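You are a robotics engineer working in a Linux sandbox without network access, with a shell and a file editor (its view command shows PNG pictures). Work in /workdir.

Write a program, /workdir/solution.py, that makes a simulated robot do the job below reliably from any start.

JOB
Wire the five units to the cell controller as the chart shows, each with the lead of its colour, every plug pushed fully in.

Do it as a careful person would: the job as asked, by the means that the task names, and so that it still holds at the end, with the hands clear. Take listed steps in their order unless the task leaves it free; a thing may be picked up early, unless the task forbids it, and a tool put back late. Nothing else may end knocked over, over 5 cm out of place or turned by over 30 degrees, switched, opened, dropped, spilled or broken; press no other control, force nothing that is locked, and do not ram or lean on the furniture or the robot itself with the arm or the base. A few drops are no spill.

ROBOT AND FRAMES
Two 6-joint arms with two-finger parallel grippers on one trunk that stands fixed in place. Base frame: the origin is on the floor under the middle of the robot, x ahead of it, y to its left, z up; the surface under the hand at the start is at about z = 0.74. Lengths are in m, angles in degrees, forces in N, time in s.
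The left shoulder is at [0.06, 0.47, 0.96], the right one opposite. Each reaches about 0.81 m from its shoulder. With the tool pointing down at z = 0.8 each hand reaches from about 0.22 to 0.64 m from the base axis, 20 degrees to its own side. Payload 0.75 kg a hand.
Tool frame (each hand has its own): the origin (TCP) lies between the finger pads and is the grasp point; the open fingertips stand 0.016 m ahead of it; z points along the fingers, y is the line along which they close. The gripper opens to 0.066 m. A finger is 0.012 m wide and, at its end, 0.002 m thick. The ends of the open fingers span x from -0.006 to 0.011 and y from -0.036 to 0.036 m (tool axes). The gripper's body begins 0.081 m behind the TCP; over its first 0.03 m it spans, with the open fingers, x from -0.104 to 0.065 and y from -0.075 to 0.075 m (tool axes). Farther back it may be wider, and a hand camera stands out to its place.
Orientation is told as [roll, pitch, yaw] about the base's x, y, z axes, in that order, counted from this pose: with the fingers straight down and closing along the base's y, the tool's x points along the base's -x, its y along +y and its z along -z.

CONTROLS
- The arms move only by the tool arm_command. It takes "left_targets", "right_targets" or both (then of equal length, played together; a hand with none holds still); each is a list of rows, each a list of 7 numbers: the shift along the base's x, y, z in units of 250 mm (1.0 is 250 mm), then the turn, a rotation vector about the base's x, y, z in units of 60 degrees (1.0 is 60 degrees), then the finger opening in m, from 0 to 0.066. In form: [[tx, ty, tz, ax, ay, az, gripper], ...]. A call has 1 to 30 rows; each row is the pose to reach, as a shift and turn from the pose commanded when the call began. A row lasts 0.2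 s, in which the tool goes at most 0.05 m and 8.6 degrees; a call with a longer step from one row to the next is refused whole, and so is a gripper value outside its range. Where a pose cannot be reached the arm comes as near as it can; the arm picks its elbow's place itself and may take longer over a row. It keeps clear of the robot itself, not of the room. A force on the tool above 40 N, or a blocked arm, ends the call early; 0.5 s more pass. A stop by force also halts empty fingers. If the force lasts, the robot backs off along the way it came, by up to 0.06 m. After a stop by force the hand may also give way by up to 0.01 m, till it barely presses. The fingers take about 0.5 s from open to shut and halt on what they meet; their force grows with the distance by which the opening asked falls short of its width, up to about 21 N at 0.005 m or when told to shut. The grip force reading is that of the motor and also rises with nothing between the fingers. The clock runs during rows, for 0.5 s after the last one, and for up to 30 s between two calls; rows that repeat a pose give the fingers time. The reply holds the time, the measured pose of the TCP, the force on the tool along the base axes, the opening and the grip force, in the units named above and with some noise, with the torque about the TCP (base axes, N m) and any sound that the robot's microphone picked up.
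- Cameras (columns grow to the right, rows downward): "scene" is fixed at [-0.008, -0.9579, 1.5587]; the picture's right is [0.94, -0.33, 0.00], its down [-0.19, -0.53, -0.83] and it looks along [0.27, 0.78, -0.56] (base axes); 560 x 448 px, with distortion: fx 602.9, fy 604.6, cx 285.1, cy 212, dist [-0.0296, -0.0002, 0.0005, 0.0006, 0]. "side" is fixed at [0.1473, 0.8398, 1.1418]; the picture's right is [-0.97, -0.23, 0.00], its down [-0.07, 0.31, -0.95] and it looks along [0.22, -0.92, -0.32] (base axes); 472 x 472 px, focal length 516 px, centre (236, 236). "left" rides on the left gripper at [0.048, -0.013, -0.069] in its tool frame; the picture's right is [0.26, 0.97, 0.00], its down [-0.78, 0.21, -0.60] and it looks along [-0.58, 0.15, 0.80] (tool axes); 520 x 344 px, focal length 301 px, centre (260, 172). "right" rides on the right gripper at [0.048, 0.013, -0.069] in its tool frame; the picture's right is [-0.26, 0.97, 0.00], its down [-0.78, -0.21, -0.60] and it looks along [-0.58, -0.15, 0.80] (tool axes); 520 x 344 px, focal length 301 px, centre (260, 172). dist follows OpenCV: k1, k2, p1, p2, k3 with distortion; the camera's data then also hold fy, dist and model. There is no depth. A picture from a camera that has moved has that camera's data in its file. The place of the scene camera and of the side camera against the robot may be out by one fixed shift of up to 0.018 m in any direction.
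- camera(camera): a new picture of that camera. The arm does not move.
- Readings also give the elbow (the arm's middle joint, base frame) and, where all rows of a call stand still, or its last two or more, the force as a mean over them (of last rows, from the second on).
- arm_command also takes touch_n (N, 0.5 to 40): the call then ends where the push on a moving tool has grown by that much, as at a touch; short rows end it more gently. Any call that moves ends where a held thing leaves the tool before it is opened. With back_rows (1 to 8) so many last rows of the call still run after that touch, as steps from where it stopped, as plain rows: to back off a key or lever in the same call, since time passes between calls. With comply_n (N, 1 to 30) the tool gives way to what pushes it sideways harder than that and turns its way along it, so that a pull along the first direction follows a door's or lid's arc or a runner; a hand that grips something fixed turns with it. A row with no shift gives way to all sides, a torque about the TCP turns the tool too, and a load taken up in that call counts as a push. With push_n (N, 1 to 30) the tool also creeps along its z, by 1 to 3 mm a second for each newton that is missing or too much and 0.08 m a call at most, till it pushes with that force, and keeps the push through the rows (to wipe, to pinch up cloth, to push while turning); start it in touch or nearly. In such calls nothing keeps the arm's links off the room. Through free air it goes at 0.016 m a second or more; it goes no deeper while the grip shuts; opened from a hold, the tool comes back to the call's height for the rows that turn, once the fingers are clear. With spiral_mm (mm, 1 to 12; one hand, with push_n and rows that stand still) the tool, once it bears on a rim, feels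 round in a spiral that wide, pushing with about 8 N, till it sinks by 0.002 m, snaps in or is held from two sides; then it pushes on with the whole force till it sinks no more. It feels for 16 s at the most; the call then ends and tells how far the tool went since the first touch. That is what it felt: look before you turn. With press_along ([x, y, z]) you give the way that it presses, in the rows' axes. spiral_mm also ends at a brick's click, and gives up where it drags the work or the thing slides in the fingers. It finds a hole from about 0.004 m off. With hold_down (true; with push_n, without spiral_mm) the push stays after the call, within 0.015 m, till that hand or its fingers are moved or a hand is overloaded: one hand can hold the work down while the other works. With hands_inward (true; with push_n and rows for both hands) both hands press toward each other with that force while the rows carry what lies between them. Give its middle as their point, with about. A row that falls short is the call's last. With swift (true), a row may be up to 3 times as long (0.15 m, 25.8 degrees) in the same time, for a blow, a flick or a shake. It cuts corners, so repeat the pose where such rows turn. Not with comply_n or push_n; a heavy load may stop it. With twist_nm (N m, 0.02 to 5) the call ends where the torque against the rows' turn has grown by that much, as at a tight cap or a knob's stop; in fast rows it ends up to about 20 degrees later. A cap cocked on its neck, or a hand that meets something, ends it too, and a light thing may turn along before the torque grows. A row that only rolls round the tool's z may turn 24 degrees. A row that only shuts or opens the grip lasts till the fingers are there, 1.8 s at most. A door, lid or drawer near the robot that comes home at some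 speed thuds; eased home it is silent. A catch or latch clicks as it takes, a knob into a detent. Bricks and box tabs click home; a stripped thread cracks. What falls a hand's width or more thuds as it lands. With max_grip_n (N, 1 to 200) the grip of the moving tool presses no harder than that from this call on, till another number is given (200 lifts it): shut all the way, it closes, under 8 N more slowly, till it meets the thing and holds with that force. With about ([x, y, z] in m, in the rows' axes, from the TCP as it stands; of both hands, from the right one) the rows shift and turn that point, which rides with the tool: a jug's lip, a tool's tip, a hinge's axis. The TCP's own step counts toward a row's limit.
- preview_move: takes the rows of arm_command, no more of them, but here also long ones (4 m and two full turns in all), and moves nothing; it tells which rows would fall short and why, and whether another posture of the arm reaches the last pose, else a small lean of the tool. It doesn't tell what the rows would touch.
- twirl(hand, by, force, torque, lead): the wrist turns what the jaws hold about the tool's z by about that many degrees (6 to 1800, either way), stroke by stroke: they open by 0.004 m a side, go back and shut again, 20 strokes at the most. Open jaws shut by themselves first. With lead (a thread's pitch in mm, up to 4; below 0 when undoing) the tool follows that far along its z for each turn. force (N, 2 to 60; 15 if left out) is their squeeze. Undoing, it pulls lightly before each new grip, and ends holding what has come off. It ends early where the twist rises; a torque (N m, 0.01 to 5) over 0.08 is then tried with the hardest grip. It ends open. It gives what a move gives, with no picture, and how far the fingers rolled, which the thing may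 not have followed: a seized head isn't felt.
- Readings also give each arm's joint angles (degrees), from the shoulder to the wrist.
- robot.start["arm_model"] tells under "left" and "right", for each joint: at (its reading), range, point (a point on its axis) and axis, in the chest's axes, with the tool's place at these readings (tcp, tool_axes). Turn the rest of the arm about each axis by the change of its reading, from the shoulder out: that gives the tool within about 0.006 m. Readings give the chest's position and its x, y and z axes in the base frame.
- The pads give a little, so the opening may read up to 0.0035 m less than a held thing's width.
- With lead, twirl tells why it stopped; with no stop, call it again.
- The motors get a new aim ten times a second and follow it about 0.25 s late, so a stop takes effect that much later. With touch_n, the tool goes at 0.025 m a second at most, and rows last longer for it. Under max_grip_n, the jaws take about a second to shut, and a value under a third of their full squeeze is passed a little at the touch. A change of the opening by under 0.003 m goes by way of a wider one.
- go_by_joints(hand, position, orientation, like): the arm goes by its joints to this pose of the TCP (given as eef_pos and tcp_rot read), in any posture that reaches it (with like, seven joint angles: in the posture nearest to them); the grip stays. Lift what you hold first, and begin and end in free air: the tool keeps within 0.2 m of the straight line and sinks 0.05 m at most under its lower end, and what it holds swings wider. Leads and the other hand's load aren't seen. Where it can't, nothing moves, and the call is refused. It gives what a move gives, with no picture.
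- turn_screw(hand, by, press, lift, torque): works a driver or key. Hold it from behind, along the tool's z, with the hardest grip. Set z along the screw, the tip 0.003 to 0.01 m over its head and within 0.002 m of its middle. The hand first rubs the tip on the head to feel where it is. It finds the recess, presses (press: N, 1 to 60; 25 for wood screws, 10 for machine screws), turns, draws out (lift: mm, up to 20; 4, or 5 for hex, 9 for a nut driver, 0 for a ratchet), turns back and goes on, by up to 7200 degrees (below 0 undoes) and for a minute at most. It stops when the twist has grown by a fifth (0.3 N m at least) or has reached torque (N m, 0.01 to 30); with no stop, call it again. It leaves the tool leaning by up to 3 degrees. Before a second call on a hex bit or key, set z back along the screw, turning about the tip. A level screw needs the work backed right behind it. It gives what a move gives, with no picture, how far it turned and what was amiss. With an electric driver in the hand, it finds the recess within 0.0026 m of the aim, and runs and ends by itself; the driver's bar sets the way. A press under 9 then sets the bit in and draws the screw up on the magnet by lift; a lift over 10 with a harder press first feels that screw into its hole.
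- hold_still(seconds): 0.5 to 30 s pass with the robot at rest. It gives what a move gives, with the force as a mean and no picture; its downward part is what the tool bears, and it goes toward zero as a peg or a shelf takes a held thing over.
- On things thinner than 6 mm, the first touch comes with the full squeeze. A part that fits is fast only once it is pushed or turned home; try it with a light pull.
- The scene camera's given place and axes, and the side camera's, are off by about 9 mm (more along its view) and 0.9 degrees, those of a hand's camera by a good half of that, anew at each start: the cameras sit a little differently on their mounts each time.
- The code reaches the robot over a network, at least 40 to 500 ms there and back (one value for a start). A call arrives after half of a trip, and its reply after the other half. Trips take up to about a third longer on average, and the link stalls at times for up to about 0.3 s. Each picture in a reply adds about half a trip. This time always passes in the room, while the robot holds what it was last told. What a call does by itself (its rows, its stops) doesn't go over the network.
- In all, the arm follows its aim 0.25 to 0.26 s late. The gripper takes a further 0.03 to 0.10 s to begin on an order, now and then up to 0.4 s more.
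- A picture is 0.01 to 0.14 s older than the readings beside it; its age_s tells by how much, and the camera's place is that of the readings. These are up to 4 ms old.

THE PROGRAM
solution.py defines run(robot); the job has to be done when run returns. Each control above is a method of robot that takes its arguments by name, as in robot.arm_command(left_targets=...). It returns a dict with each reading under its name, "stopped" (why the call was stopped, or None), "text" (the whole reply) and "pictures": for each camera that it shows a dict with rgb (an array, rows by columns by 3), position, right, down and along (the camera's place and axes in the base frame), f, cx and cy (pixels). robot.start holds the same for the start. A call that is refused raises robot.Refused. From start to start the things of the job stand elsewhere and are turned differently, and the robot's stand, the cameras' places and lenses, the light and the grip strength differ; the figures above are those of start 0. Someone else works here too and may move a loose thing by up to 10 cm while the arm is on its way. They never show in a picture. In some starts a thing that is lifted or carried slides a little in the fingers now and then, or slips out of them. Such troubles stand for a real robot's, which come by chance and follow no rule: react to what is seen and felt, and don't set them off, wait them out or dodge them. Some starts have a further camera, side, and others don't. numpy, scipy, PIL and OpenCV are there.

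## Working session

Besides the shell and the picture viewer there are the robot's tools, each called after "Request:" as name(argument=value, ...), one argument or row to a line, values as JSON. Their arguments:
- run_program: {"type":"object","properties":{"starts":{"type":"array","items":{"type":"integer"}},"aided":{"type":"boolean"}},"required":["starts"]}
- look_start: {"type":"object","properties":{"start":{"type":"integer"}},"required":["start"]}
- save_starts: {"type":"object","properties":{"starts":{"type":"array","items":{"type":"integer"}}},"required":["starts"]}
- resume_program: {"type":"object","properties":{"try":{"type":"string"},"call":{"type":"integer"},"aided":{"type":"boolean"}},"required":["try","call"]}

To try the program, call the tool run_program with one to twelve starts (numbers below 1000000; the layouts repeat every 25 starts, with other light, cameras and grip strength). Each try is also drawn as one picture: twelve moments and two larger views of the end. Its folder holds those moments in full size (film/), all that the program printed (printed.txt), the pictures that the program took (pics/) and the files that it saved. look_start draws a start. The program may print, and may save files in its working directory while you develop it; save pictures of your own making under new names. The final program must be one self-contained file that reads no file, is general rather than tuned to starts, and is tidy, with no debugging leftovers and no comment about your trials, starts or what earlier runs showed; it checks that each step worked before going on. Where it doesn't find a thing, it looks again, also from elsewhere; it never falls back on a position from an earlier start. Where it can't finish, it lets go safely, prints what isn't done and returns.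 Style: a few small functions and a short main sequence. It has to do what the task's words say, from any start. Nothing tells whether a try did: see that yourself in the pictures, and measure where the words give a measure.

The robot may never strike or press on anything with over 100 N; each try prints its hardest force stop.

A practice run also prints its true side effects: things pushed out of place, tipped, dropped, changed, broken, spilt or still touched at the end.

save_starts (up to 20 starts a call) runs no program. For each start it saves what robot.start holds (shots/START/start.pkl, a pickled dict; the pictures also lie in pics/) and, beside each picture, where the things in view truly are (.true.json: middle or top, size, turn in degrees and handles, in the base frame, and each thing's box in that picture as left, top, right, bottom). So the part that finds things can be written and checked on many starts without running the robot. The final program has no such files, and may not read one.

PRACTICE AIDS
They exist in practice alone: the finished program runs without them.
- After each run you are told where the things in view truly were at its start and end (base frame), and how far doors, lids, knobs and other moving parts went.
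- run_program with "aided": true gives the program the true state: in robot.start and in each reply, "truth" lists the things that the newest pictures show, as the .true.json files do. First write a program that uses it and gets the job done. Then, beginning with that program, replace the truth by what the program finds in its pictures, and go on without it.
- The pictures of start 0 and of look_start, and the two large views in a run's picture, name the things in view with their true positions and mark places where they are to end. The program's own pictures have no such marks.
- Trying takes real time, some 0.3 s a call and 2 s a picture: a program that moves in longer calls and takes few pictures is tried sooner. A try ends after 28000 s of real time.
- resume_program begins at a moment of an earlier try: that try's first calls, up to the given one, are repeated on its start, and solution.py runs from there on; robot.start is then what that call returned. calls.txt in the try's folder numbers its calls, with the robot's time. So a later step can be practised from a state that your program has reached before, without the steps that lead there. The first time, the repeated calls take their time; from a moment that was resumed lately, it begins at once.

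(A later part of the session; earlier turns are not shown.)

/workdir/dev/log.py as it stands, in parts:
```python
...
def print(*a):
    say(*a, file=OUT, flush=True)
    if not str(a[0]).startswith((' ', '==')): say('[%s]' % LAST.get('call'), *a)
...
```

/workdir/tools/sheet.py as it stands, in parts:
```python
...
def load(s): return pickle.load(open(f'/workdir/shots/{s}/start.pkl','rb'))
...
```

```bash
cd /workdir; grep -A32 '^== plug_in.*LAMP' runs/015_start0/log.txt | cut -c1-200; python - <<'EOF'
import pickle,numpy as np
log=pickle.load(open('runs/015_start0/log.pkl','rb'))
last=None
for e in log['views']:
    t=[(t['centre'],t['yaw'],t['tilt']) for t in e['truth'] if t['name']=='green plug' and t['centre'][1]<-0.23 and t['centre'][2]>0.77]
    if t and t!=last: print(e['n'],e['call'],t); last=t
print(log['views'][60]['truth'][:2])
EOF
```

```text
== plug_in t=358 call 197 right LAMP 17 0
     move r   [-0.8  0.  -0.1 -0.1 -0.2  0.2] q [114. -23.  28.  55.] F [-10.6  -5.6   5.3]
 look 54 r call 199 seen 1 corr [ 1.1  0.2 -0.2 -0.   0.1 -0.2] w 14.0
   held green [ -63.5 -274.9   49.6   -0.9    0.8   -0.8] tip [ -39.5 -275.3   49.2] 0.77 d [-0.  -0.1  0.1 -0.8  1.  -0.8] [0.43, -0.245, 0.79] -90.0 93
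== enter t=361 call 199 right LAMP 0 (0, 0)
     move r  None [-0.8  0.9 -0.  -0.4 -0.1 -0.3] q [111. -23.  27.  53.] F [-10.7  -5.9   4.7]
 look 55 r call 201 seen 1 corr [-0.3 -0.  -0.1 -0.1  0.  -0. ] w 14.0
   held green [ -43.  -274.1   44.8   -0.9    0.5   -0.7] tip [ -19.  -274.4   44.6] 0.78 d [-0.3 -0.   0.3 -0.6  0.5 -0.4] [0.451, -0.244, 0.785] -89.0 94
     move r  None [-1.1 -0.5 -0.8  0.2 -0.1 -0.2] q [111. -22.  25.  51.] F [-10.3  -5.1   5.3]
     move r  None [-0.3  0.1  0.5  0.1 -0.1  0.4] q [110. -21.  25.  49.] F [-11.6  -6.7   3. ]
 look 56 r call 204 seen 1 corr [ 0.  -0.  -0.3 -0.  -0.   0. ] w 14.0
   held green [ -30.4 -274.8   43.    -0.3    0.2    0.3] tip [  -6.4 -274.7   42.9] 0.78 d [-0.4  0.   0.3 -0.5  0.3 -0.1] [0.464, -0.245, 0.783] -88.0 94
     move r  None [ 0.9  0.2  0.2  0.2  0.1 -0. ] q [109. -20.  25.  48.] F [-8.7 -4.3  5.2]
     move r  3 [-0.7 -0.6 -0.9 -0.2  0.2 -0. ] q [107. -20.  26.  47.] F [-16.4  -8.2   4.1]
 look 57 r call 207 seen 1 corr [-0.  -0.2  0.3 -0.  -0.  -0. ] w 14.0
   held green [ -19.9 -275.4   41.3   -0.4    1.3    0.1] tip [   4.1 -275.4   40.7] 0.81 d [-0.3  0.1  0.3 -0.3  1.1  0.2] [0.475, -0.245, 0.781] -89.0 93
== push_home t=372 call 207 right LAMP 0 4
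     move r  6 [-0.7 -0.8 -0.6 -0.5  0.2  0.2] q [108. -22.  24.  49.] F [-5.4  0.7  4. ]
 SOUND heard snap
     move r  9 [-0.3 -0.6 -0.3 -0.1  0.1 -0.4] q [107. -22.  24.  49.] F [-22.4  -9.5   4.5]
     move r  12 [-1.5 -0.5 -0.4 -0.   0.2 -0.4] q [107. -21.  24.  49.] F [-28.4 -10.7   6.3]
     move r  0 [-0.3 -0.   0.3 -0.1  0.2 -0.1] q [107. -21.  25.  49.] F [-7.8 -3.9 -1.7]
     grip 0.026 w 25.9
     move r   [ 2.9  1.3 -0.2 -0.3 -0.3  0. ] q [110. -21.  28.  50.] F [12.   6.8 -8.6]
== next_job t=382 call 213
     move r   [ 2.7  0.1  2.5 -0.2  0.1 -0.7] q [92.  5. 88. 21.] F [-3.6 -2.  -7.5]
 look 58 r call 215 seen 3 corr [-0.   0.5  0.4  0.1  0.   0. ] w 65.9
   survey green (-54 -250 11) 0.73
== job OUT 3 None loose red(-97 177 21) gre(-54 -250 11) blu(-25 335 -1) blu(-29 265 -1) bla(-155 -80 -2)
== pick t=385 call 215 right ('green', [-54.0, -250.0, 11.0]) 30 0
     move r   [-3.  -1.3  0.4  0.2  0.2  0.9] q [127. -61.  15.  87.] F [1.2 1.1 4.4]
 look 59 r call 217 seen 0 corr [0. 0. 0. 0. 0. 0.] w 31.9
   lying green [ -52.7 -250.2    6.8   -1.     1.    10.6] tip [ -29.2 -245.8    6.4] 0.85 d [ 1.5 -0.  -0.7 -0.9  1.1 -0.5] [0.441, -0.22, 0.747] -79.0 90
53 197 [([0.44, -0.292, 0.783], -80.0, 90)]
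54 199 [([0.43, -0.245, 0.79], -90.0, 93)]
55 201 [([0.451, -0.244, 0.785], -89.0, 94)]
56 204 [([0.464, -0.245, 0.783], -88.0, 94)]
57 207 [([0.475, -0.245, 0.781], -89.0, 93)]
58 215 [([0.48, -0.245, 0.781], -90.0, 93)]
60 221 [([0.48, -0.246, 0.781], -88.0, 92)]
61 227 [([0.479, -0.245, 0.781], -90.0, 94)]
[{'name': 'blue lead', 'centre': [0.335, 0.336, 0.743], 'corners': [[0.263, 0.3, 0.742], [0.443, 0.295, 0.747], [0.446, 0.365, 0.747], [0.263, 0.378, 0.742]], 'top_z': 0.747}, {'name': 'blue plug', 'centre': [0.468, 0.364, 0.747], 'size': [0.015, 0.015, 0.048], 'yaw': -93.0, 'tilt': 90, 'foot_top_z': [0.74, 0.755]}]
```

View /workdir/runs/015_start0/film.png

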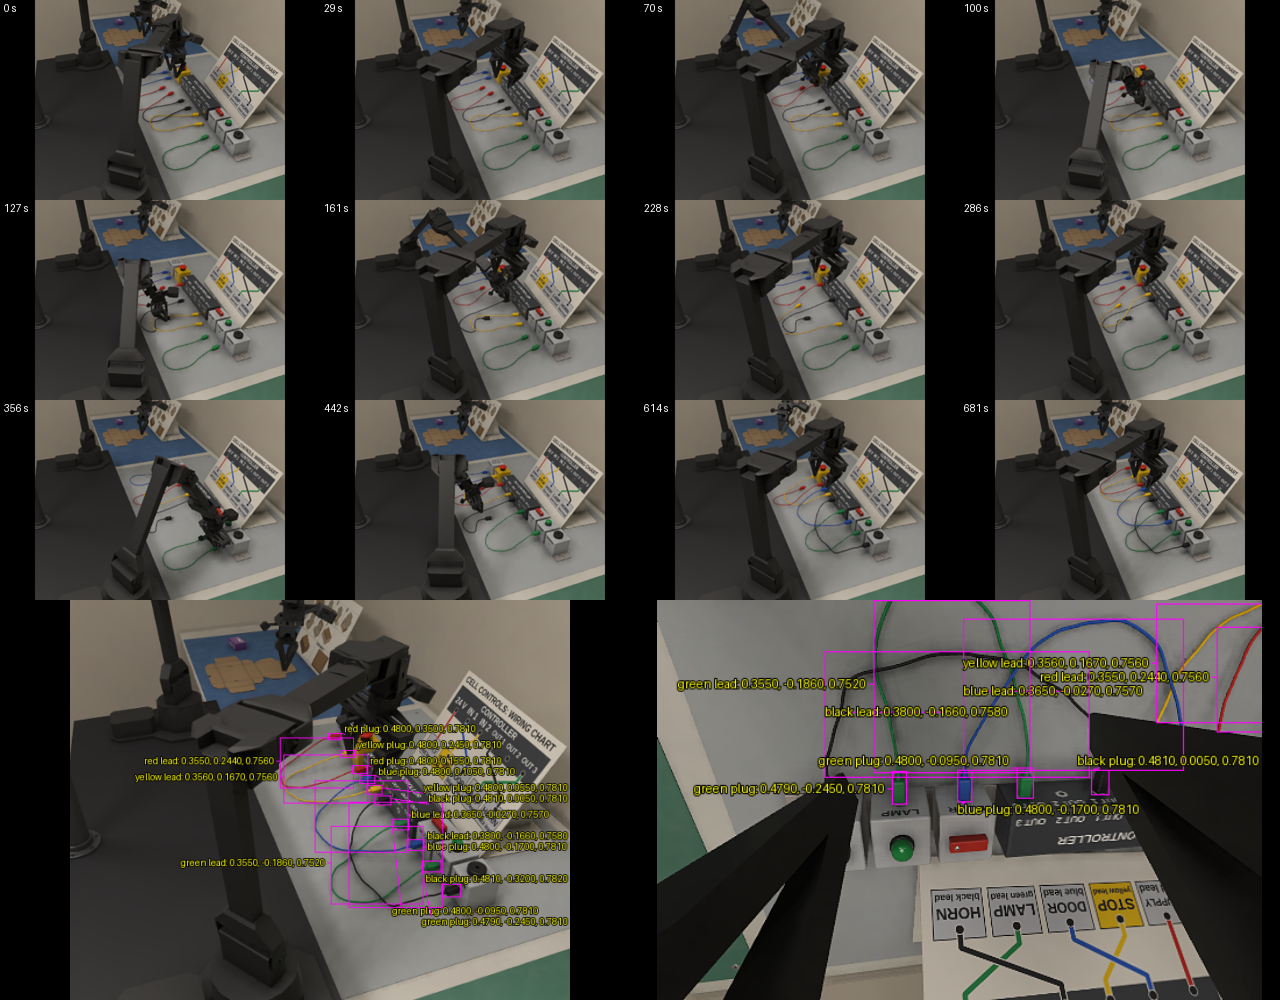

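```bash
cd /workdir; ls; ls src dev tools; wc -l src/*.py; cat tools/build.sh; cat src/g_job.py
```

```text
__pycache__
dev
old
pics
runs
shots
solution.py
src
start0
tools
view
dev:
collect.py
fix.py
log.py
t1.py

src:
a_geom.py
b_view.py
c_plug.py
d_chart.py
e_arm.py
f_plan.py
g_job.py

tools:
ba0.py
ba1.py
ba2.py
build.sh
c1.py
c2.py
cal.py
d1.py
err.py
f1.py
f2.py
fing.py
fing2.py
fing3.py
j.py
j2.py
k1.py
k2.py
k3.py
k4.py
k5.py
k6.py
kin.py
lay.py
lib.py
mont.py
ortho.py
ov.py
p1.py
pics.py
pm.py
rect.py
s2.py
sheet.py
sl.py
st.py
sw.py
sw2.py
t1.py
t2.py
t3.py
t4.py
top.py
tr.py
z.py
  111 src/a_geom.py
  272 src/b_view.py
  128 src/c_plug.py
   62 src/d_chart.py
  173 src/e_arm.py
  158 src/f_plan.py
  463 src/g_job.py
 1367 total
#!/bin/bash
# usage: build.sh [extra files]
cd /workdir; cat src/[a-y]_*.py "$@" > solution.py; python -m py_compile solution.py && wc -l solution.py


# ---------------------------------------------------------------- looking

# Places of the left hand's camera in the base frame; the right hand's are opposite.
HIGH_EYE, FRONT_EYE, CHART_EYE = (0.28, 0.25, 1.13), (0.28, 0.17, 1.0), (0.26, 0.12, 1.12)
SWEEP = [(-0.09, y) for y in (0.2, -0.2, 0.05, -0.33, 0.33, -0.05)]
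SWEEP += [(x, y) for x in (-0.22, -0.03) for y in (0.08, -0.08, 0.3, -0.3)]
SOCKET_VIEWS = (0.27, 0.075, -0.075, -0.275)


class Loose:
    """A plug that was seen lying on the table."""

    def __init__(self, colour, plug, score, fresh=True):
        self.colour, self.plug, self.score, self.fresh = colour, plug, score, fresh


class Cell:
    """The two arms, what the chart asks for, and where the plugs and leads are."""

    def __init__(self, robot):
        self.sounds = []
        self.arms = [Arm(robot, name, self.sounds) for name in ("left", "right")]
        self.wiring, self.order, self.ways = {}, None, {}
        self.loose, self.leads = [], []
        # For each socket: its plug's pose, how it was brought in, and its depth if it may not be home.
        self.filled, self.used, self.doubtful = {}, {}, {}
        # A socket is listed each time its plug was put aside, and each time a step with it failed.
        self.moved, self.failed = [], []

    def empty(self, colour=None):
        """The sockets that still want a plug, from left to right."""
        sockets = [name for name in self.wiring if name not in self.filled and colour in (None, self.wiring[name])]
        return sorted(sockets, key=lambda name: -SOCKETS[name])

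    def not_home(self):
        """How many plugs sit loosely in their sockets: each snaps as it goes home and pops as it comes out."""
        return len(self.filled) - self.sounds.count("snap") + self.sounds.count("pop")

    def ends(self):
        """The loose plug for each empty socket; a lead's left plug goes to its left socket."""
        items = sorted(self.loose, key=lambda item: -item.plug[1, 3])
        return {socket: item for colour in COLOURS
                for socket, item in zip(self.empty(colour), [item for item in items if item.colour == colour])}

    def nearer_arm(self, y):
        return self.arms[0 if y + self.arms[0].state[1] > 0 else 1]

    def look(self, arm):
        """A picture from an arm's camera, which also updates that arm's calibration."""
        view = arm.view()
        for plug in self.filled.values():
            hide_plug(view, plug)
        arm.locate(view, [name for name in SOCKETS if name not in self.filled])
        return view

    def ways_into(self, socket):
        """Each arm and grasp that can plug this socket, as (cost, arm, pitch, roll)."""
        if socket not in self.ways:
            ways = [(*best_roll(arm, socket, pitch), arm, pitch) for arm in self.arms for pitch in PITCHES]
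            self.ways[socket] = [(cost, arm, pitch, roll) for cost, roll, arm, pitch in ways if cost < np.inf]
        return self.ways[socket]

    def best_way(self, plug, socket):
        """The easiest way to bring a lying plug straight into a socket."""
        ways = [(cost + pick_cost(arm, plug, pitch, self.filled), arm, pitch, roll)
                for cost, arm, pitch, roll in self.ways_into(socket)]
        return min(ways, key=lambda way: way[0])


def travel(arm, goal, last=(0, 0, 0)):
    """Go to a pose by way of the free room in front of the equipment, ending with the given step."""
    ends = [arm.tool(), shifted(goal, -np.array(last))]
    ways = [shifted(end, (min(-0.075 - end[0, 3], 0), 0, max(0.085 - end[2, 3], 0))) for end in ends]
    if not arm.move(*ways, ends[1], goal, pace=0.04):
        raise Trouble("the arm was stopped on its way")


def look_from(arm, eye, target, above):
    arm.opening = WIDE
    travel(arm, aimed(arm, eye, np.array(target), above))


def raise_arm(arm):
    """Bring an arm high up on its own side, unless it is there."""
    if norm(arm.in_base(arm.tool() @ arm.mount) * (1, arm.side, 1) - HIGH_EYE) > 0.04:
        look_from(arm, HIGH_EYE, (-0.09, 0.2 * arm.side, 0), 14 * DEG)


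def make_room(cell, arm):
    raise_arm(cell.arms[arm is cell.arms[0]])


def find_equipment(arm):
    """Calibrate an arm from a view of the sockets, trying several places near a rough guess."""
    for y in (0.1, 0.22, 0.02):
        arm.state, arm.cover = FIRST_GUESS.copy(), np.diag(FIRST_DOUBT ** 2)
        look_from(arm, FRONT_EYE, (0, y * arm.side, SOCKET_HEIGHT), 17 * DEG)
        view = arm.view()
        x, y, yaw = guess_bench(view)
        for dx, dy in block([0, 0.025, -0.025], [0, 0.025, -0.025, 0.05, -0.05], [0])[:, :2]:
            arm.state = FIRST_GUESS + np.r_[x + dx, y + dy, 0, yaw, np.zeros(12)]
            arm.cover, arm.looked_from = np.diag(FIRST_DOUBT ** 2), arm.tool()
            arm.locate(view, SOCKETS)
            seen = [name for name in SOCKETS if find_socket(view, name, 0.001) is not None]
            if len(seen) >= 5 and set(seen) & set(UNITS) and set(seen) & set(PORTS):
                return
    raise Trouble("the equipment was not found")


def read_chart(cell):
    """Look at the chart, with either hand and turning to its middle, till all its lines are plain."""
    target = (0.2, -cell.arms[0].state[1], 0.13)
    for arm in cell.arms[::-1] * 3:
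        make_room(cell, arm)
        look_from(arm, CHART_EYE, target, 17 * DEG)
        view = arm.view()
        sheet = find_chart(view)
        wiring = chart_wiring(view, sheet)
        if wiring:
            return wiring
        target = apply(sheet, (0, 0, 0.145))
    raise Trouble("the chart could not be read")


def note_plugs(cell, view):
    """Keep the loose plugs and the leads that a picture shows."""
    def trust(item):
        shows = sample(view.clear, view.pixels(apply(item.plug, PLUG_PARTS[0]))).min() > 0.99
        return item.score + (0.15 if item.fresh else -0.4 * shows)

    for colour in COLOURS:
        cell.leads.append((colour, lead_points(view, colour)))
        known = [item for item in cell.loose if item.colour == colour]
        cell.loose = [item for item in cell.loose if item.colour != colour]
        for plug, score in lying_plugs(view, colour) if cell.empty(colour) else []:
            same = [item for item in known if norm(gap(item.plug, plug)[:3]) < 0.02]
            if not any(item.fresh and item.score > score for item in same):
                known = [item for item in known if item not in same] + [Loose(colour, plug, score)]
        cell.loose += sorted(known, key=trust, reverse=True)[:len(cell.empty(colour))]


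def look_over(cell, x, y):
    arm = cell.nearer_arm(y)
    make_room(cell, arm)
    look_from(arm, HIGH_EYE, (x, y, 0), 14 * DEG)
    note_plugs(cell, cell.look(arm))


def next_job(cell):
    """Look over the table till the plug that is to be moved next has just been seen."""
    sweep, cell.leads = list(SWEEP), []
    for item in cell.loose:
        item.fresh = False
    for _ in range(2 * len(SWEEP)):
        if len(cell.loose) < len(cell.empty()) and sweep:
            look_over(cell, *sweep.pop(0))
            continue
        ends = cell.ends()
        if not ends:
            break
        least = min(cell.failed.count(name) // 4 for name in ends)
        plugs = {name: item.plug for name, item in ends.items() if cell.failed.count(name) // 4 == least}
        cell.order = cell.order or lead_order(cell.wiring, plugs)
        socket, stop = next_move(cell.wiring, cell.order, plugs, cell.moved)
        if ends[socket].fresh:
            return ends[socket], socket, stop
        cell.loose.remove(ends[socket])
        look_over(cell, *plugs[socket][:2, 3])
    raise Trouble("no loose plug was found")


def see_lying(cell, arm, colour, plug, reach):
    """Measure a lying plug anew, from close by."""
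    plug, fit = track_lying(cell.look(arm), colour, plug, reach)
    if fit < 0.52:
        raise Trouble(f"the {colour} plug is not where it was")
    return levelled(plug)


def see_held(cell, arm, colour):
    """Measure how the plug sits in the fingers; gives the picture."""
    if not 0.012 < arm.width < 0.0158:
        raise Trouble(f"the {colour} plug is not held")
    view = cell.look(arm)
    view.clear[:] = 1
    plug, fit = track_plug(view, colour, arm.tool() @ arm.held, HELD_DOUBT, (0.005, 0, 0.005, 0, 15 * DEG, 0))
    if fit < 0.45:
        raise Trouble(f"the {colour} plug sits badly in the fingers")
    arm.held = inv(arm.tool()) @ plug
    return view


def see_seated(cell, view, socket):
    """How deep a socket's plug is in; None, and the socket is noted as empty, if it has none."""
    if find_socket(view, socket, 0.004) is not None:
        del cell.filled[socket]
        cell.doubtful.pop(socket, None)
        return None
    guess = seat(socket, cell.used[socket][2])
    plug, fit = track_plug(view, cell.wiring[socket], guess, SEATED_DOUBT, (0.008, 0, 0, 30 * DEG, 0, 0))
    return np.clip(tip_in(socket, plug)[0], 0.002, PIN_LENGTH) if fit > 0.5 else 0.007


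def check_sockets(cell):
    """Look at every plugged socket, to find those whose plug has come out or stands out."""
    for y in SOCKET_VIEWS:
        sockets = [name for name in cell.filled if y == min(SOCKET_VIEWS, key=lambda at: abs(at - SOCKETS[name]))]
        if sockets:
            arm = cell.nearer_arm(y)
            make_room(cell, arm)
            look_from(arm, FRONT_EYE, (0, y, SOCKET_HEIGHT), 17 * DEG)
            view = arm.show_plugs(cell.look(arm))
            depths = {name: see_seated(cell, view, name) for name in sockets}
            cell.doubtful.update({name: depth for name, depth in depths.items() if depth is not None})


# ---------------------------------------------------------------- handling

# For one attempt after the other: where the shut fingers come down over a plug, and where they then grip it.
GRASPS = [((0, 0, 0.017), (0, 0, 0)), ((0, 0.004, 0.015), (0, 0, 0.0035)),
          ((0, -0.004, 0.015), (-0.006, 0, 0.003)), ((0, 0, 0.014), (0.002, 0, 0.0035))]
AIM_SHIFTS = [(0, 0), (0, 0.0012), (0, -0.0012), (0.0012, 0), (-0.0012, 0), (0, 0.0024)]
PUSHES = [(0.008, 6), (0.010, 9), (0.0115, 12), (0.0125, 15), (0.0135, 17)]
MOST_STEPS = 50


def move_plug(arm, *plugs, **how):
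    """Carry the held plug through these poses."""
    return arm.move(*[plug @ inv(arm.held) for plug in plugs], **how)


def close_on(arm, plug, hand):
    """Come down on a plug and shut the fingers, which line it up between them."""
    for height in (0.006, 0.0, 0.0):
        if height or norm(gap(hand, arm.tool())[:3]) > 0.0018:
            arm.move(shifted(hand, (0, 0, height)), pace=0.006)
    held = inv(arm.tool()) @ plug
    arm.held = pose(held[:3, 3] * (1, 0, 1), (0, np.arctan2(-held[2, 0], held[0, 0]), 0))
    arm.grip(0.0)


def let_go(arm, opening=NARROW):
    arm.move(arm.tool(), push=0)
    arm.grip(opening)
    arm.held = None
    arm.move(arm.tool() @ CLEAR_OF_PLUG, pace=0.012)


def pick(cell, arm, item, pitch, attempt):
    """Take a lying plug up, and no other lead with it.

    The fingers come down shut and open just over the plug, which parts the leads
    above it, and the plug is drawn back from under those on its pin before it is lifted.
    """
    over, shift = GRASPS[attempt % len(GRASPS)]
    make_room(cell, arm)
    cell.loose.remove(item)
    arm.opening = OPEN
    travel(arm, item.plug @ grasp(pitch) @ pose((0.012, 0, -0.055)), (0, 0, -0.015))
    plug = see_lying(cell, arm, item.colour, item.plug, 0.012)
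    arm.grip(0.001)
    arm.move(plug @ pose(over) @ grasp(pitch), pace=0.01)
    arm.grip(OPEN)
    plug = see_lying(cell, arm, item.colour, plug, 0.006)
    close_on(arm, plug, plug @ pose(shift) @ grasp(pitch))
    if not 0.012 < arm.width < 0.0158:
        let_go(arm, OPEN)
        raise Trouble(f"the {item.colour} plug could not be gripped")
    move_plug(arm, plug @ pose((-0.016, 0, 0.002)), plug @ pose((-0.016, 0, 0.035)), pace=0.012)
    if lead_across(arm.show_plugs(see_held(cell, arm, item.colour)), item.colour, arm.tool() @ arm.held):
        lay_down(cell, arm, item.colour, plug @ pose((0, 0.012 * (-1) ** attempt, 0)))
        raise Trouble(f"another lead was caught with the {item.colour} plug")


def lay_down(cell, arm, colour, spot):
    """Lower the held plug onto the table and let go."""
    for height in (0.008, 0.0005):
        move_plug(arm, shifted(spot, (0, 0, height)), pace=0.008)
    let_go(arm)
    cell.loose.append(Loose(colour, spot, 0.5, fresh=False))


def set_down(cell, arm, colour, spot):
    """Carry the held plug to a spot on the table and lay it down."""
    travel(arm, shifted(spot, (0, 0, 0.03)) @ inv(arm.held), (0, 0, -0.015))
    see_held(cell, arm, colour)
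    lay_down(cell, arm, colour, spot)


def free_spot(cell, arm, item, pitch, socket, y):
    """A free place near y that this arm reaches and from which the plug can be brought into the socket."""
    plugs = [other.plug for other in cell.loose if other is not item]
    taken = np.vstack([points for colour, points in cell.leads if colour != item.colour]
                      + [apply(plug, PLUG_PARTS[0]) for plug in plugs])
    fences = [plug[1, 3] for plug in plugs] + [SOCKETS[name] for name in cell.empty(item.colour) if name != socket]
    taker = min(cell.ways_into(socket), key=lambda way: way[0])[1]

    def rough_cost(spot):
        x, to = spot[:2, 3]
        room = (abs(apply(inv(spot), taken)[:, :2]) - (0.028, 0.018)).max(1).min(initial=1)
        return ((max(0.012 - room, 0) / 0.008) ** 2 + arm.stretch(spot) + taker.stretch(spot)
                + sum(lane_cost(spot, name) for name in cell.wiring if name != socket)
                + 3 * sum(min(y, to) < fence < max(y, to) for fence in fences)
                + ((to - y) / 0.05) ** 2 + ((x - item.plug[0, 3]) / 0.15) ** 2 + (yaw_of(spot) / (40 * DEG)) ** 2)

    grid = block(np.arange(-0.21, -0.08, 0.02), y + np.arange(-0.14, 0.145, 0.014), np.radians([-25, 0, 25]))
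    spots = [flat_pose(x, to, PLUG_HALF, yaw) for x, to, yaw in grid]
    spots = sorted((spot for spot in spots if arm.in_base(spot)[0] > BODY_FRONT + 0.09), key=rough_cost)[:16]
    return min(spots, key=lambda spot: rough_cost(spot) + pick_cost(arm, spot, pitch, cell.filled)
               + cell.best_way(spot, socket)[0])


def put_aside(cell, item, socket, y):
    """Move a plug to a free place near y."""
    goal = flat_pose(STOP_X, y, PLUG_HALF, 0)
    ways = [(pick_cost(arm, item.plug, pitch, cell.filled) + arm.stretch(goal), arm, pitch)
            for arm in cell.arms for pitch in (*PITCHES, *STEEP_PITCHES)]
    cost, arm, pitch = min(ways, key=lambda way: way[0])
    if cost == np.inf:
        raise Trouble(f"the {item.colour} plug is out of reach")
    if abs(y - item.plug[1, 3]) > 0.08:
        make_room(cell, arm)
        look_from(arm, HIGH_EYE, goal[:3, 3], 14 * DEG)
        view = cell.look(arm)
        cell.leads += [(colour, lead_points(view, colour)) for colour in COLOURS]
    spot = free_spot(cell, arm, item, pitch, socket, y)
    pick(cell, arm, item, pitch, cell.failed.count(socket))
    set_down(cell, arm, item.colour, spot)
    cell.moved.append(socket)


def enter(cell, arm, socket, roll, aim):
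    """Line the held plug up by sight and feel for the hole; True if the pin went in."""
    def step(depth, above=0.0, push=None):
        plug = shifted(seat(socket, roll, depth), (0, aim[0], aim[1] + above))
        move_plug(arm, plug, pace=0.006 if push is None else 0.002, push=push)
        return tip_in(socket, arm.tool() @ arm.held)

    colour = cell.wiring[socket]
    step(-0.018, 0.003)
    see_held(cell, arm, colour)
    step(-0.011, 0.0015)
    step(-0.006, 0.0005)
    see_held(cell, arm, colour)
    if norm(step(-0.002)[1:] - aim) < 0.0012:
        step(0.005, push=3)
        see_held(cell, arm, colour)
        if tip_in(socket, arm.tool() @ arm.held)[0] > 0.0026:
            return True
    step(-0.012)
    step(-0.028, 0.005)
    return False


def push_home(cell, arm, socket, roll, before):
    """Push harder step by step till a snap more than before is heard, then one step more, and let go."""
    for goal, push in PUSHES:
        snapped = cell.sounds.count("snap") > before
        if snapped and norm(arm.force) > 27:
            break
        if not move_plug(arm, seat(socket, roll, goal), pace=0.002, push=push) or snapped:
            break
    let_go(arm)
    if cell.sounds.count("snap") > before:
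        cell.doubtful.pop(socket, None)


def plug_in(cell, arm, socket, pitch, roll):
    """Bring the held plug before its socket, into it and home; False if it is still in the hand."""
    travel(arm, shifted(seat(socket, roll, -0.04), (0, 0, 0.008)) @ inv(arm.held), (0.015, 0, -0.008))
    see_held(cell, arm, cell.wiring[socket])
    before = cell.sounds.count("snap")
    if clearance(seat(socket, roll) @ inv(arm.held), EQUIPMENT) < 0:
        return False
    if not any(enter(cell, arm, socket, roll, aim) for aim in AIM_SHIFTS):
        return False
    cell.filled[socket], cell.used[socket], cell.doubtful[socket] = seat(socket, roll), (arm, pitch, roll), 0.0
    push_home(cell, arm, socket, roll, before)
    return True


def push_again(cell):
    """Grip the plug that most likely stands out, and push it home."""
    socket = min(cell.doubtful, key=cell.doubtful.get)
    cell.doubtful[socket] += 0.004
    if cell.doubtful[socket] > 0.015:
        del cell.doubtful[socket]
    arm, pitch, roll = cell.used[socket]
    make_room(cell, arm)
    arm.opening = NARROW
    travel(arm, seat(socket, roll) @ grasp(pitch) @ CLEAR_OF_PLUG, (0.008, 0, -0.012))
    depth = see_seated(cell, arm.show_plugs(cell.look(arm)), socket)
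    if depth is not None:
        close_on(arm, seat(socket, roll, depth), seat(socket, roll, depth) @ grasp(pitch))
        push_home(cell, arm, socket, roll, cell.sounds.count("snap"))


def wire_one(cell):
    """Take one loose plug into its socket, or a step toward that."""
    item, socket, stop = next_job(cell)
    cost, arm, pitch, roll = cell.best_way(item.plug, socket)
    try:
        if stop is not None or cost > TOO_HARD:
            put_aside(cell, item, socket, (item.plug[1, 3] + SOCKETS[socket]) / 2 if stop is None else stop)
            return
        pick(cell, arm, item, pitch, cell.failed.count(socket))
        if not plug_in(cell, arm, socket, pitch, roll):
            set_down(cell, arm, item.colour, free_spot(cell, arm, item, pitch, socket, SOCKETS[socket]))
            raise Trouble(f"the {item.colour} plug did not go into {socket}")
    except Trouble:
        cell.failed.append(socket)
        raise


def recover(cell):
    """Lay down what a hand still holds, and open it."""
    for arm in cell.arms:
        if arm.held is not None and arm.width > 0.008:
            plug = shifted(arm.tool() @ arm.held, (-0.02, 0, 0))
            spot = flat_pose(min(plug[0, 3], -0.1), plug[1, 3], PLUG_HALF, yaw_of(plug))
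            move_plug(arm, plug, shifted(spot, (0, 0, 0.035)), shifted(spot, (0, 0, 0.002)), pace=0.008)
        if arm.held is not None:
            let_go(arm, OPEN)


def wire_all(cell):
    """Plug one socket after the other; look at them all after any pop, and at the end."""
    pops_checked, all_checked = 0, False
    for _ in range(MOST_STEPS):
        if cell.not_home() <= 0:
            cell.doubtful = {}
        try:
            if cell.sounds.count("pop") > pops_checked or not (cell.doubtful or cell.empty() or all_checked):
                pops_checked = cell.sounds.count("pop")
                check_sockets(cell)
                all_checked = not cell.empty()
            elif cell.doubtful:
                push_again(cell)
            elif cell.empty():
                wire_one(cell)
            else:
                break
        except (Trouble, cell.arms[0].robot.Refused) as trouble:
            print("Trying again:", trouble)
            recover(cell)
    if cell.empty() or cell.not_home() > 0:
        raise Trouble(f"empty sockets: {', '.join(cell.empty()) or 'none'}; plugs not heard home: {cell.not_home()}")


def run(robot):
    cell = Cell(robot)
    try:
        for arm in cell.arms:
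            make_room(cell, arm)
            find_equipment(arm)
        cell.wiring = read_chart(cell)
        wire_all(cell)
    except Trouble as trouble:
        print("Not done:", trouble)
    for arm in cell.arms:
        raise_arm(arm)
```

```bash
cd /workdir; cat src/e_arm.py; cat src/f_plan.py
```

```text
# ---------------------------------------------------------------- arms

JOINTS = [0, 1, 3, 4, 5, 6]
FINGERS_DOWN = pose(turn=(0, np.pi, 0))
# Half the width of the band in which a joint's friction holds it against its motor.
FRICTION = np.array([0.12, 1.08, 0.3, 0.15, 0.2, 0.03]) * DEG
STIFFNESS = np.array([200, 130, 400, 50, 130, 10])
# An arm's calibration: the bench's x, y, z and yaw, six joint offsets, the hand's shift and turn.
FIRST_GUESS = np.r_[0.52, 0, 0.74, 0, np.zeros(12)]
FIRST_DOUBT = np.r_[0.012, 0.012, 0.003, 3 * DEG, np.array([1, 1, 1, 2.5, 2, 2.5]) * DEG, [0.002] * 3, [0.5 * DEG] * 3]
DRIFT_PER_METRE = np.r_[np.zeros(4), [0.2 * DEG] * 6, [0.002] * 3, [0.5 * DEG] * 3]


class Arm:
    """One arm with its hand camera."""

    def __init__(self, robot, name, sounds):
        start, model = robot.start, robot.start["arm_model"][name]
        self.robot, self.name, self.sounds = robot, name, sounds
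        self.side = 1 if name == "left" else -1
        chest = np.array(start["chest position"])
        self.zero = np.radians(model["at"])[JOINTS]
        self.range = np.radians(model["range"])[JOINTS]
        self.pivots = np.array(model["point"])[JOINTS] + chest
        self.axes = np.array(model["axis"])[JOINTS]
        self.axes /= norm(self.axes, axis=1)[:, None]
        self.rest = pose(model["tcp"] + chest, Rotation.from_matrix(np.transpose(model["tool_axes"])).as_rotvec())
        self.state, self.cover = FIRST_GUESS.copy(), np.diag(FIRST_DOUBT ** 2)
        self.read(start)
        self.command, self.slack = self.chain(self.joints)[0], np.zeros(6)
        self.opening = self.width
        picture = start["pictures"][name]
        self.white = np.median(picture["rgb"][:70, 150:370].reshape(-1, 3), 0)
        self.given_mount = inv(self.command) @ camera_pose(picture)
        self.mount = fit_mount(View(picture, self.white), self.given_mount, self.width)[0]
        self.looked_from, self.held = self.tool(), None

    def chain(self, joints):
        """The tool's pose in the base frame by the arm's model, and its Jacobian."""
        frame, axes, pivots = np.eye(4), [], []
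        for axis, pivot, angle in zip(self.axes, self.pivots, joints - self.zero):
            axes.append(frame[:3, :3] @ axis)
            pivots.append(apply(frame, pivot))
            turn = pose(turn=axis * angle)
            turn[:3, 3] = pivot - turn[:3, :3] @ pivot
            frame = frame @ turn
        frame = frame @ self.rest
        return frame, np.c_[np.cross(axes, frame[:3, 3] - pivots), axes].T

    def solve(self, goal, joints):
        """Joint angles near the given ones at which the model gives this pose; and the miss."""
        weights = np.array([1, 1, 1, 0.2, 0.2, 0.2])
        for _ in range(40):
            frame, jacobian = self.chain(joints)
            miss, jacobian = gap(goal, frame) * weights, jacobian * weights[:, None]
            step = np.linalg.solve(jacobian.T @ jacobian + 1e-4 * np.eye(6), jacobian.T @ miss)
            joints = np.clip(joints + step / max(1, abs(step).max() / 0.3), *self.range.T)
            if norm(miss) < 2e-5:
                break
        return joints, norm(miss)

    def tool(self, state=None):
        """The tool's true pose in the bench frame."""
        x = self.state if state is None else state
        return inv(flat_pose(*x[:4])) @ self.chain(self.joints + x[4:10])[0] @ pose(x[10:13], x[13:])

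    def joints_for(self, goal, near):
        x = self.state
        joints, miss = self.solve(flat_pose(*x[:4]) @ goal @ inv(pose(x[10:13], x[13:])), near + x[4:10])
        return joints - x[4:10], miss

    def strain(self, goal):
        """How awkward a pose is for the arm: stretched, or with a straight wrist. Infinite if out of reach."""
        joints, miss = self.joints_for(goal, np.radians([45 * self.side, 30, 80, 0, 60, 45 * self.side]))
        elbow, roll, wrist = np.degrees(joints[2:5])
        if miss > 0.001 or elbow < 38 or wrist < 12:
            return np.inf
        return (max(65 - elbow, 0) / 15) ** 2 + (max(30 - wrist, 0) / 10) ** 2 + (roll / 90) ** 4

    def in_base(self, frame):
        """Where the origin of a pose lies in the base frame."""
        return apply(flat_pose(*self.state[:4]), frame[:3, 3])

    def stretch(self, frame):
        """A quick estimate of the strain, by the distance from the shoulder."""
        return (max(norm((self.in_base(frame) - self.pivots[1])[:2]) - 0.56, 0) / 0.05) ** 2

    def read(self, reply):
        turn = Rotation.from_euler("xyz", reply[self.name + "_tcp_rot"], degrees=True).as_rotvec()
        reading = pose(reply[self.name + "_eef_pos"], turn) @ FINGERS_DOWN
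        self.joints = self.solve(reading, np.radians(reply[self.name + "_joint angles"])[JOINTS])[0]
        self.width, self.force = reply[self.name + "_width"], np.array(reply[self.name + "_force"])
        self.listen(reply)

    def listen(self, reply):
        self.sounds += str(reply.get("heard") or "").replace(",", " ").split()

    def send(self, commands):
        """Play a list of commanded poses; False if the robot stopped early."""
        rows, last = [], self.command
        for command in commands:
            step = gap(command, last)
            parts = int(max(norm(step[:3]) / 0.048, norm(step[3:]) / (8.2 * DEG))) + 1
            rows += [shifted(last, step * (k + 1) / parts) for k in range(parts)]
            last = command
        while rows:
            batch, rows = rows[:30], rows[30:]
            steps = [gap(row, self.command) / ([0.25] * 3 + [60 * DEG] * 3) for row in batch]
            reply = self.robot.arm_command(
                **{self.name + "_targets": [[*map(float, step), float(self.opening)] for step in steps]})
            self.read(reply)
            self.command = batch[-1]
            if reply["stopped"]:
                self.command = self.chain(self.joints)[0]
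                return False
        return True

    def move(self, *goals, pace=0.025, push=None):
        """Go through these poses on straight lines, leading each joint by its friction.

        In contact, push is the force toward the equipment that the joints are also led by.
        """
        path, last = [self.joints], self.tool()
        for goal in goals:
            step = gap(goal, last)
            parts = int(max(norm(step[:3]) / pace, norm(step[3:]) / (6 * DEG))) + 1
            for k in range(parts):
                path.append(self.joints_for(shifted(last, step * (k + 1) / parts), path[-1])[0])
            last = goal
        ways = np.clip(np.diff(path, axis=0) * parts / (0.06 * DEG), -1, 1)
        aims = path[1:] + self.slack + ways * FRICTION
        if push:
            aims += push * self.chain(path[-1])[1][0] / STIFFNESS
        done = self.send([self.chain(aim)[0] for aim in aims] + [self.chain(aims[-1])[0]])
        if done and push is None:
            lead, went = aims[-1] - self.joints, self.joints - path[0]
            sliding = (abs(went) > 0.1 * DEG) & (abs(ways[-1]) == 1)
            slack = np.where(sliding, lead - ways[-1] * FRICTION, np.clip(self.slack, lead - FRICTION, lead + FRICTION))
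            self.slack = self.slack + (slack - self.slack) * (1 if norm(went) > 8 * DEG else 0.7)
        return done

    def grip(self, opening):
        self.opening = opening
        self.send([self.command] * 2)

    def view(self):
        """A new picture, with the fingers and what they hold marked as not clear."""
        reply = self.robot.camera(camera=self.name)
        picture = reply["pictures"][self.name]
        self.listen(reply)
        self.joints = self.solve(camera_pose(picture) @ inv(self.given_mount), self.joints)[0]
        view = View(picture, self.white)
        view.camera = self.tool() @ self.mount
        hide_fingers(view, self.mount, self.width)
        if self.held is not None:
            hide_plug(view, self.tool() @ self.held)
        return view

    def show_plugs(self, view):
        """The same picture with only the fingers marked as not clear."""
        view.clear[:] = 1
        hide_fingers(view, self.mount, self.width)
        return view

    def locate(self, view, sockets):
        """Update the calibration by the boxes and these free sockets in a new picture."""
        step = gap(self.tool(), self.looked_from)
        self.cover = self.cover + np.diag(DRIFT_PER_METRE ** 2) * (0.01 + norm(step[:3]) + 0.2 * norm(step[3:]))
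        self.state, self.cover = fit_equipment(
            view, lambda x: self.tool(x) @ self.mount, self.state, self.cover, sockets)
        self.looked_from = self.tool()


# ---------------------------------------------------------------- planning

NARROW, OPEN, WIDE = 0.026, 0.032, 0.066
PITCHES = np.array([17, 24, 30, 36]) * DEG
ROLLS = np.array([0, 10, -10, 20, -20, 30, -30]) * DEG
STEEP_PITCHES = np.array([-10, 0, 10]) * DEG
EASY_PITCH, TOO_HARD = 24 * DEG, 8
# Down at the table, a hand's camera has to stay so far ahead in the base frame to clear the robot's body.
BODY_FRONT = 0.23
EQUIPMENT = [((0, -0.39, 0), (0.3, 0.37, BOX_TOP)), ((0.012, -0.39, 0), (0.3, 0.37, 0.1))]
CLEAR_OF_PLUG = pose((0.008, 0, -0.035))


def grasp(pitch):
    """The tool's pose in a lying plug's frame, leaning back from the pin by pitch."""
    tool = pose(turn=(0, -pitch, 0)) @ FINGERS_DOWN
    tips = apply(tool, FINGER[[1, 3]])
    return shifted(tool, np.array([0.003 - tips[:, 0].mean(), 0, 0.0018 - PLUG_HALF - tips[:, 2].min()]))


def seat(socket, roll=0.0, depth=PIN_LENGTH):
    """The pose of a plug whose pin is so deep in a socket."""
    return pose(socket_place(socket) + (depth - PIN_TIP, 0, 0), (roll, 0, 0))


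def tip_in(socket, plug):
    """Where a plug's tip is from the mouth of a socket: its depth, and its miss to the left and up."""
    return apply(plug, (PIN_TIP, 0, 0)) - socket_place(socket)


def room_of(socket):
    """The box that a plug in this socket takes up."""
    return socket_place(socket) - (0.045, 0.008, 0.008), socket_place(socket) + 0.008


def hand_points():
    """Points on the open fingers and on the underside of the gripper's body."""
    points = [block(np.linspace(-0.104, 0.065, 5), np.linspace(-0.075, 0.075, 5), [-0.081])]
    for back in np.linspace(0, 0.096, 13):
        xs, ys = (-0.0013 - 0.37 * back, 0.0084 + 0.21 * back), OPEN / 2 + np.array([0, 0.002 + 0.42 * back])
        points.append(block(xs, np.r_[ys, ys.mean(), -ys, -ys.mean()], [0.016 - back]))
    return np.vstack(points)


def clearance(tool, boxes):
    """The least distance of the open hand from these boxes."""
    points = apply(tool, hand_points())
    return min(np.maximum(low - points, points - high).max(1).min() for low, high in boxes)


def pick_cost(arm, plug, pitch, filled):
    tool = plug @ grasp(pitch)
    room = clearance(tool, EQUIPMENT + [room_of(socket) for socket in filled])
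    if room < -0.002:
        return np.inf
    behind = BODY_FRONT - arm.in_base(tool @ CLEAR_OF_PLUG @ arm.mount)[0]
    tight = (max(0.006 - room, 0) / 0.004) ** 2 + (max(behind + 0.01, 0) / 0.008) ** 2
    return arm.strain(tool) + tight + ((pitch - EASY_PITCH) / (15 * DEG)) ** 2


def best_roll(arm, socket, pitch):
    """The easiest roll about the pin for plugging in, as (cost, roll)."""
    return min((arm.strain(seat(socket, roll) @ grasp(pitch)) + (roll / (25 * DEG)) ** 2, roll) for roll in ROLLS)


def aimed(arm, eye, target, above):
    """The tool's pose with its camera at eye (base frame), seeing the target so far above the picture's middle."""
    eye = apply(inv(flat_pose(*arm.state[:4])), np.multiply(eye, (1, arm.side, 1)))
    along = (target - eye) / norm(target - eye)
    down = np.cross(along, (0, 1, 0)) / np.hypot(along[0], along[2])
    turn = Rotation.from_matrix(np.c_[np.cross(down, along), down, along]).as_rotvec()
    return pose(eye, turn) @ pose(turn=(-above, 0, 0)) @ inv(arm.mount)


# ---------------------------------------------------------------- order of work
#
# A carried plug takes its lead over all the leads that it passes. Two leads
# that have each passed over the other are hooked, and pull each other out.

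LONGEST_SPAN, STOP_X = 0.33, -0.17


def lane_cost(plug, socket):
    """How badly a lying plug would be covered by a plug in this socket and by its lead."""
    x, y = plug[0, 3], plug[1, 3] - SOCKETS[socket]
    under_lead = min(max((0.035 - abs(y)) / 0.023, 0), 1) * min(max((x + 0.18) / 0.08, 0), 1)
    under_plug = x - 0.015 * plug[0, 0] > -0.066 and abs(y - 0.015 * plug[1, 0]) < 0.046
    return 2 * under_lead + 6 * under_plug


def places_of(wiring, plugs):
    """The y of the plug for each socket, given those that still lie on the table."""
    return {name: plugs[name][1, 3] if name in plugs else SOCKETS[name] for name in wiring}


def passed(places, socket, y):
    """The sockets whose plugs are passed when this socket's plug is carried sideways to y."""
    low, high = sorted((places[socket], y))
    return [name for name, place in places.items() if low < place < high]


def next_move(wiring, order, plugs, moved):
    """The socket whose plug is moved next, and the y near which it is laid down; None to plug it in.

    plugs holds the lying plug for each empty socket, and moved lists those that were put aside so far.
    """
    places = places_of(wiring, plugs)
    way = {name: abs(places[name] - SOCKETS[name]) for name in wiring}
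    mate = {name: other for name in wiring for other in wiring if other != name and wiring[other] == wiring[name]}
    stop = {name: SOCKETS[mate[name]] + np.copysign(0.06, SOCKETS[name] - SOCKETS[mate[name]]) for name in plugs}

    def trails(name):
        return mate[name] in plugs and mate[name] in passed(places, name, SOCKETS[name])

    def drags(name):
        return mate[name] in plugs and abs(SOCKETS[name] - places[mate[name]]) > LONGEST_SPAN

    def free(name):
        crossed = passed(places, name, SOCKETS[name])
        crossed += passed(places, mate[name], stop[mate[name]]) if trails(name) else []
        return way[name] < 0.2 and not drags(name) and all(way[other] < 0.1 for other in set(crossed) - {mate[name]})

    def step(socket, waiting):
        for name, needed in ((mate[socket], trails(socket)), (socket, drags(socket))):
            if needed and moved.count(name) < 3:
                return name, stop[name]
        for name in plugs:
            if name != socket and lane_cost(plugs[name], socket) > 1 + 2 * moved.count(name):
                ready = name not in waiting and (name in own or free(name))
                return step(name, waiting + [socket]) if ready else (name, places[name])
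        return socket, None

    colour = min((wiring[name] for name in plugs), key=order.index)
    own = [name for name in plugs if wiring[name] == colour]
    ys = [y for name in own for y in (places[name], SOCKETS[name])]
    # Plugs that this lead would cover go in first, if their own way is short and free.
    early = [name for name in plugs if name not in own and min(ys) - 0.03 < places[name] < max(ys) + 0.03 and free(name)]
    return step(min(early or own, key=lambda name: (trails(name), drags(name), way[name])), [])


def lead_order(wiring, plugs):
    """The order of the leads that hooks them least and needs few stops."""
    def tangle(order):
        lying, moved, over, cost = dict(plugs), [], set(), 0
        while lying:
            socket, stop = next_move(wiring, order, lying, moved)
            places, colour, y = places_of(wiring, lying), wiring[socket], SOCKETS[socket] if stop is None else stop
            over |= {(colour, wiring[name]) for name in passed(places, socket, y)}
            cost += abs(y - places[socket]) * sum((other, colour) in over for upper, other in over if upper == colour)
            del lying[socket]
            if stop is not None:
                lying[socket] = flat_pose(STOP_X, stop, PLUG_HALF, 0)
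                moved.append(socket)
        return cost + 0.1 * len(moved)

    return min(permutations(COLOURS), key=tangle)
```

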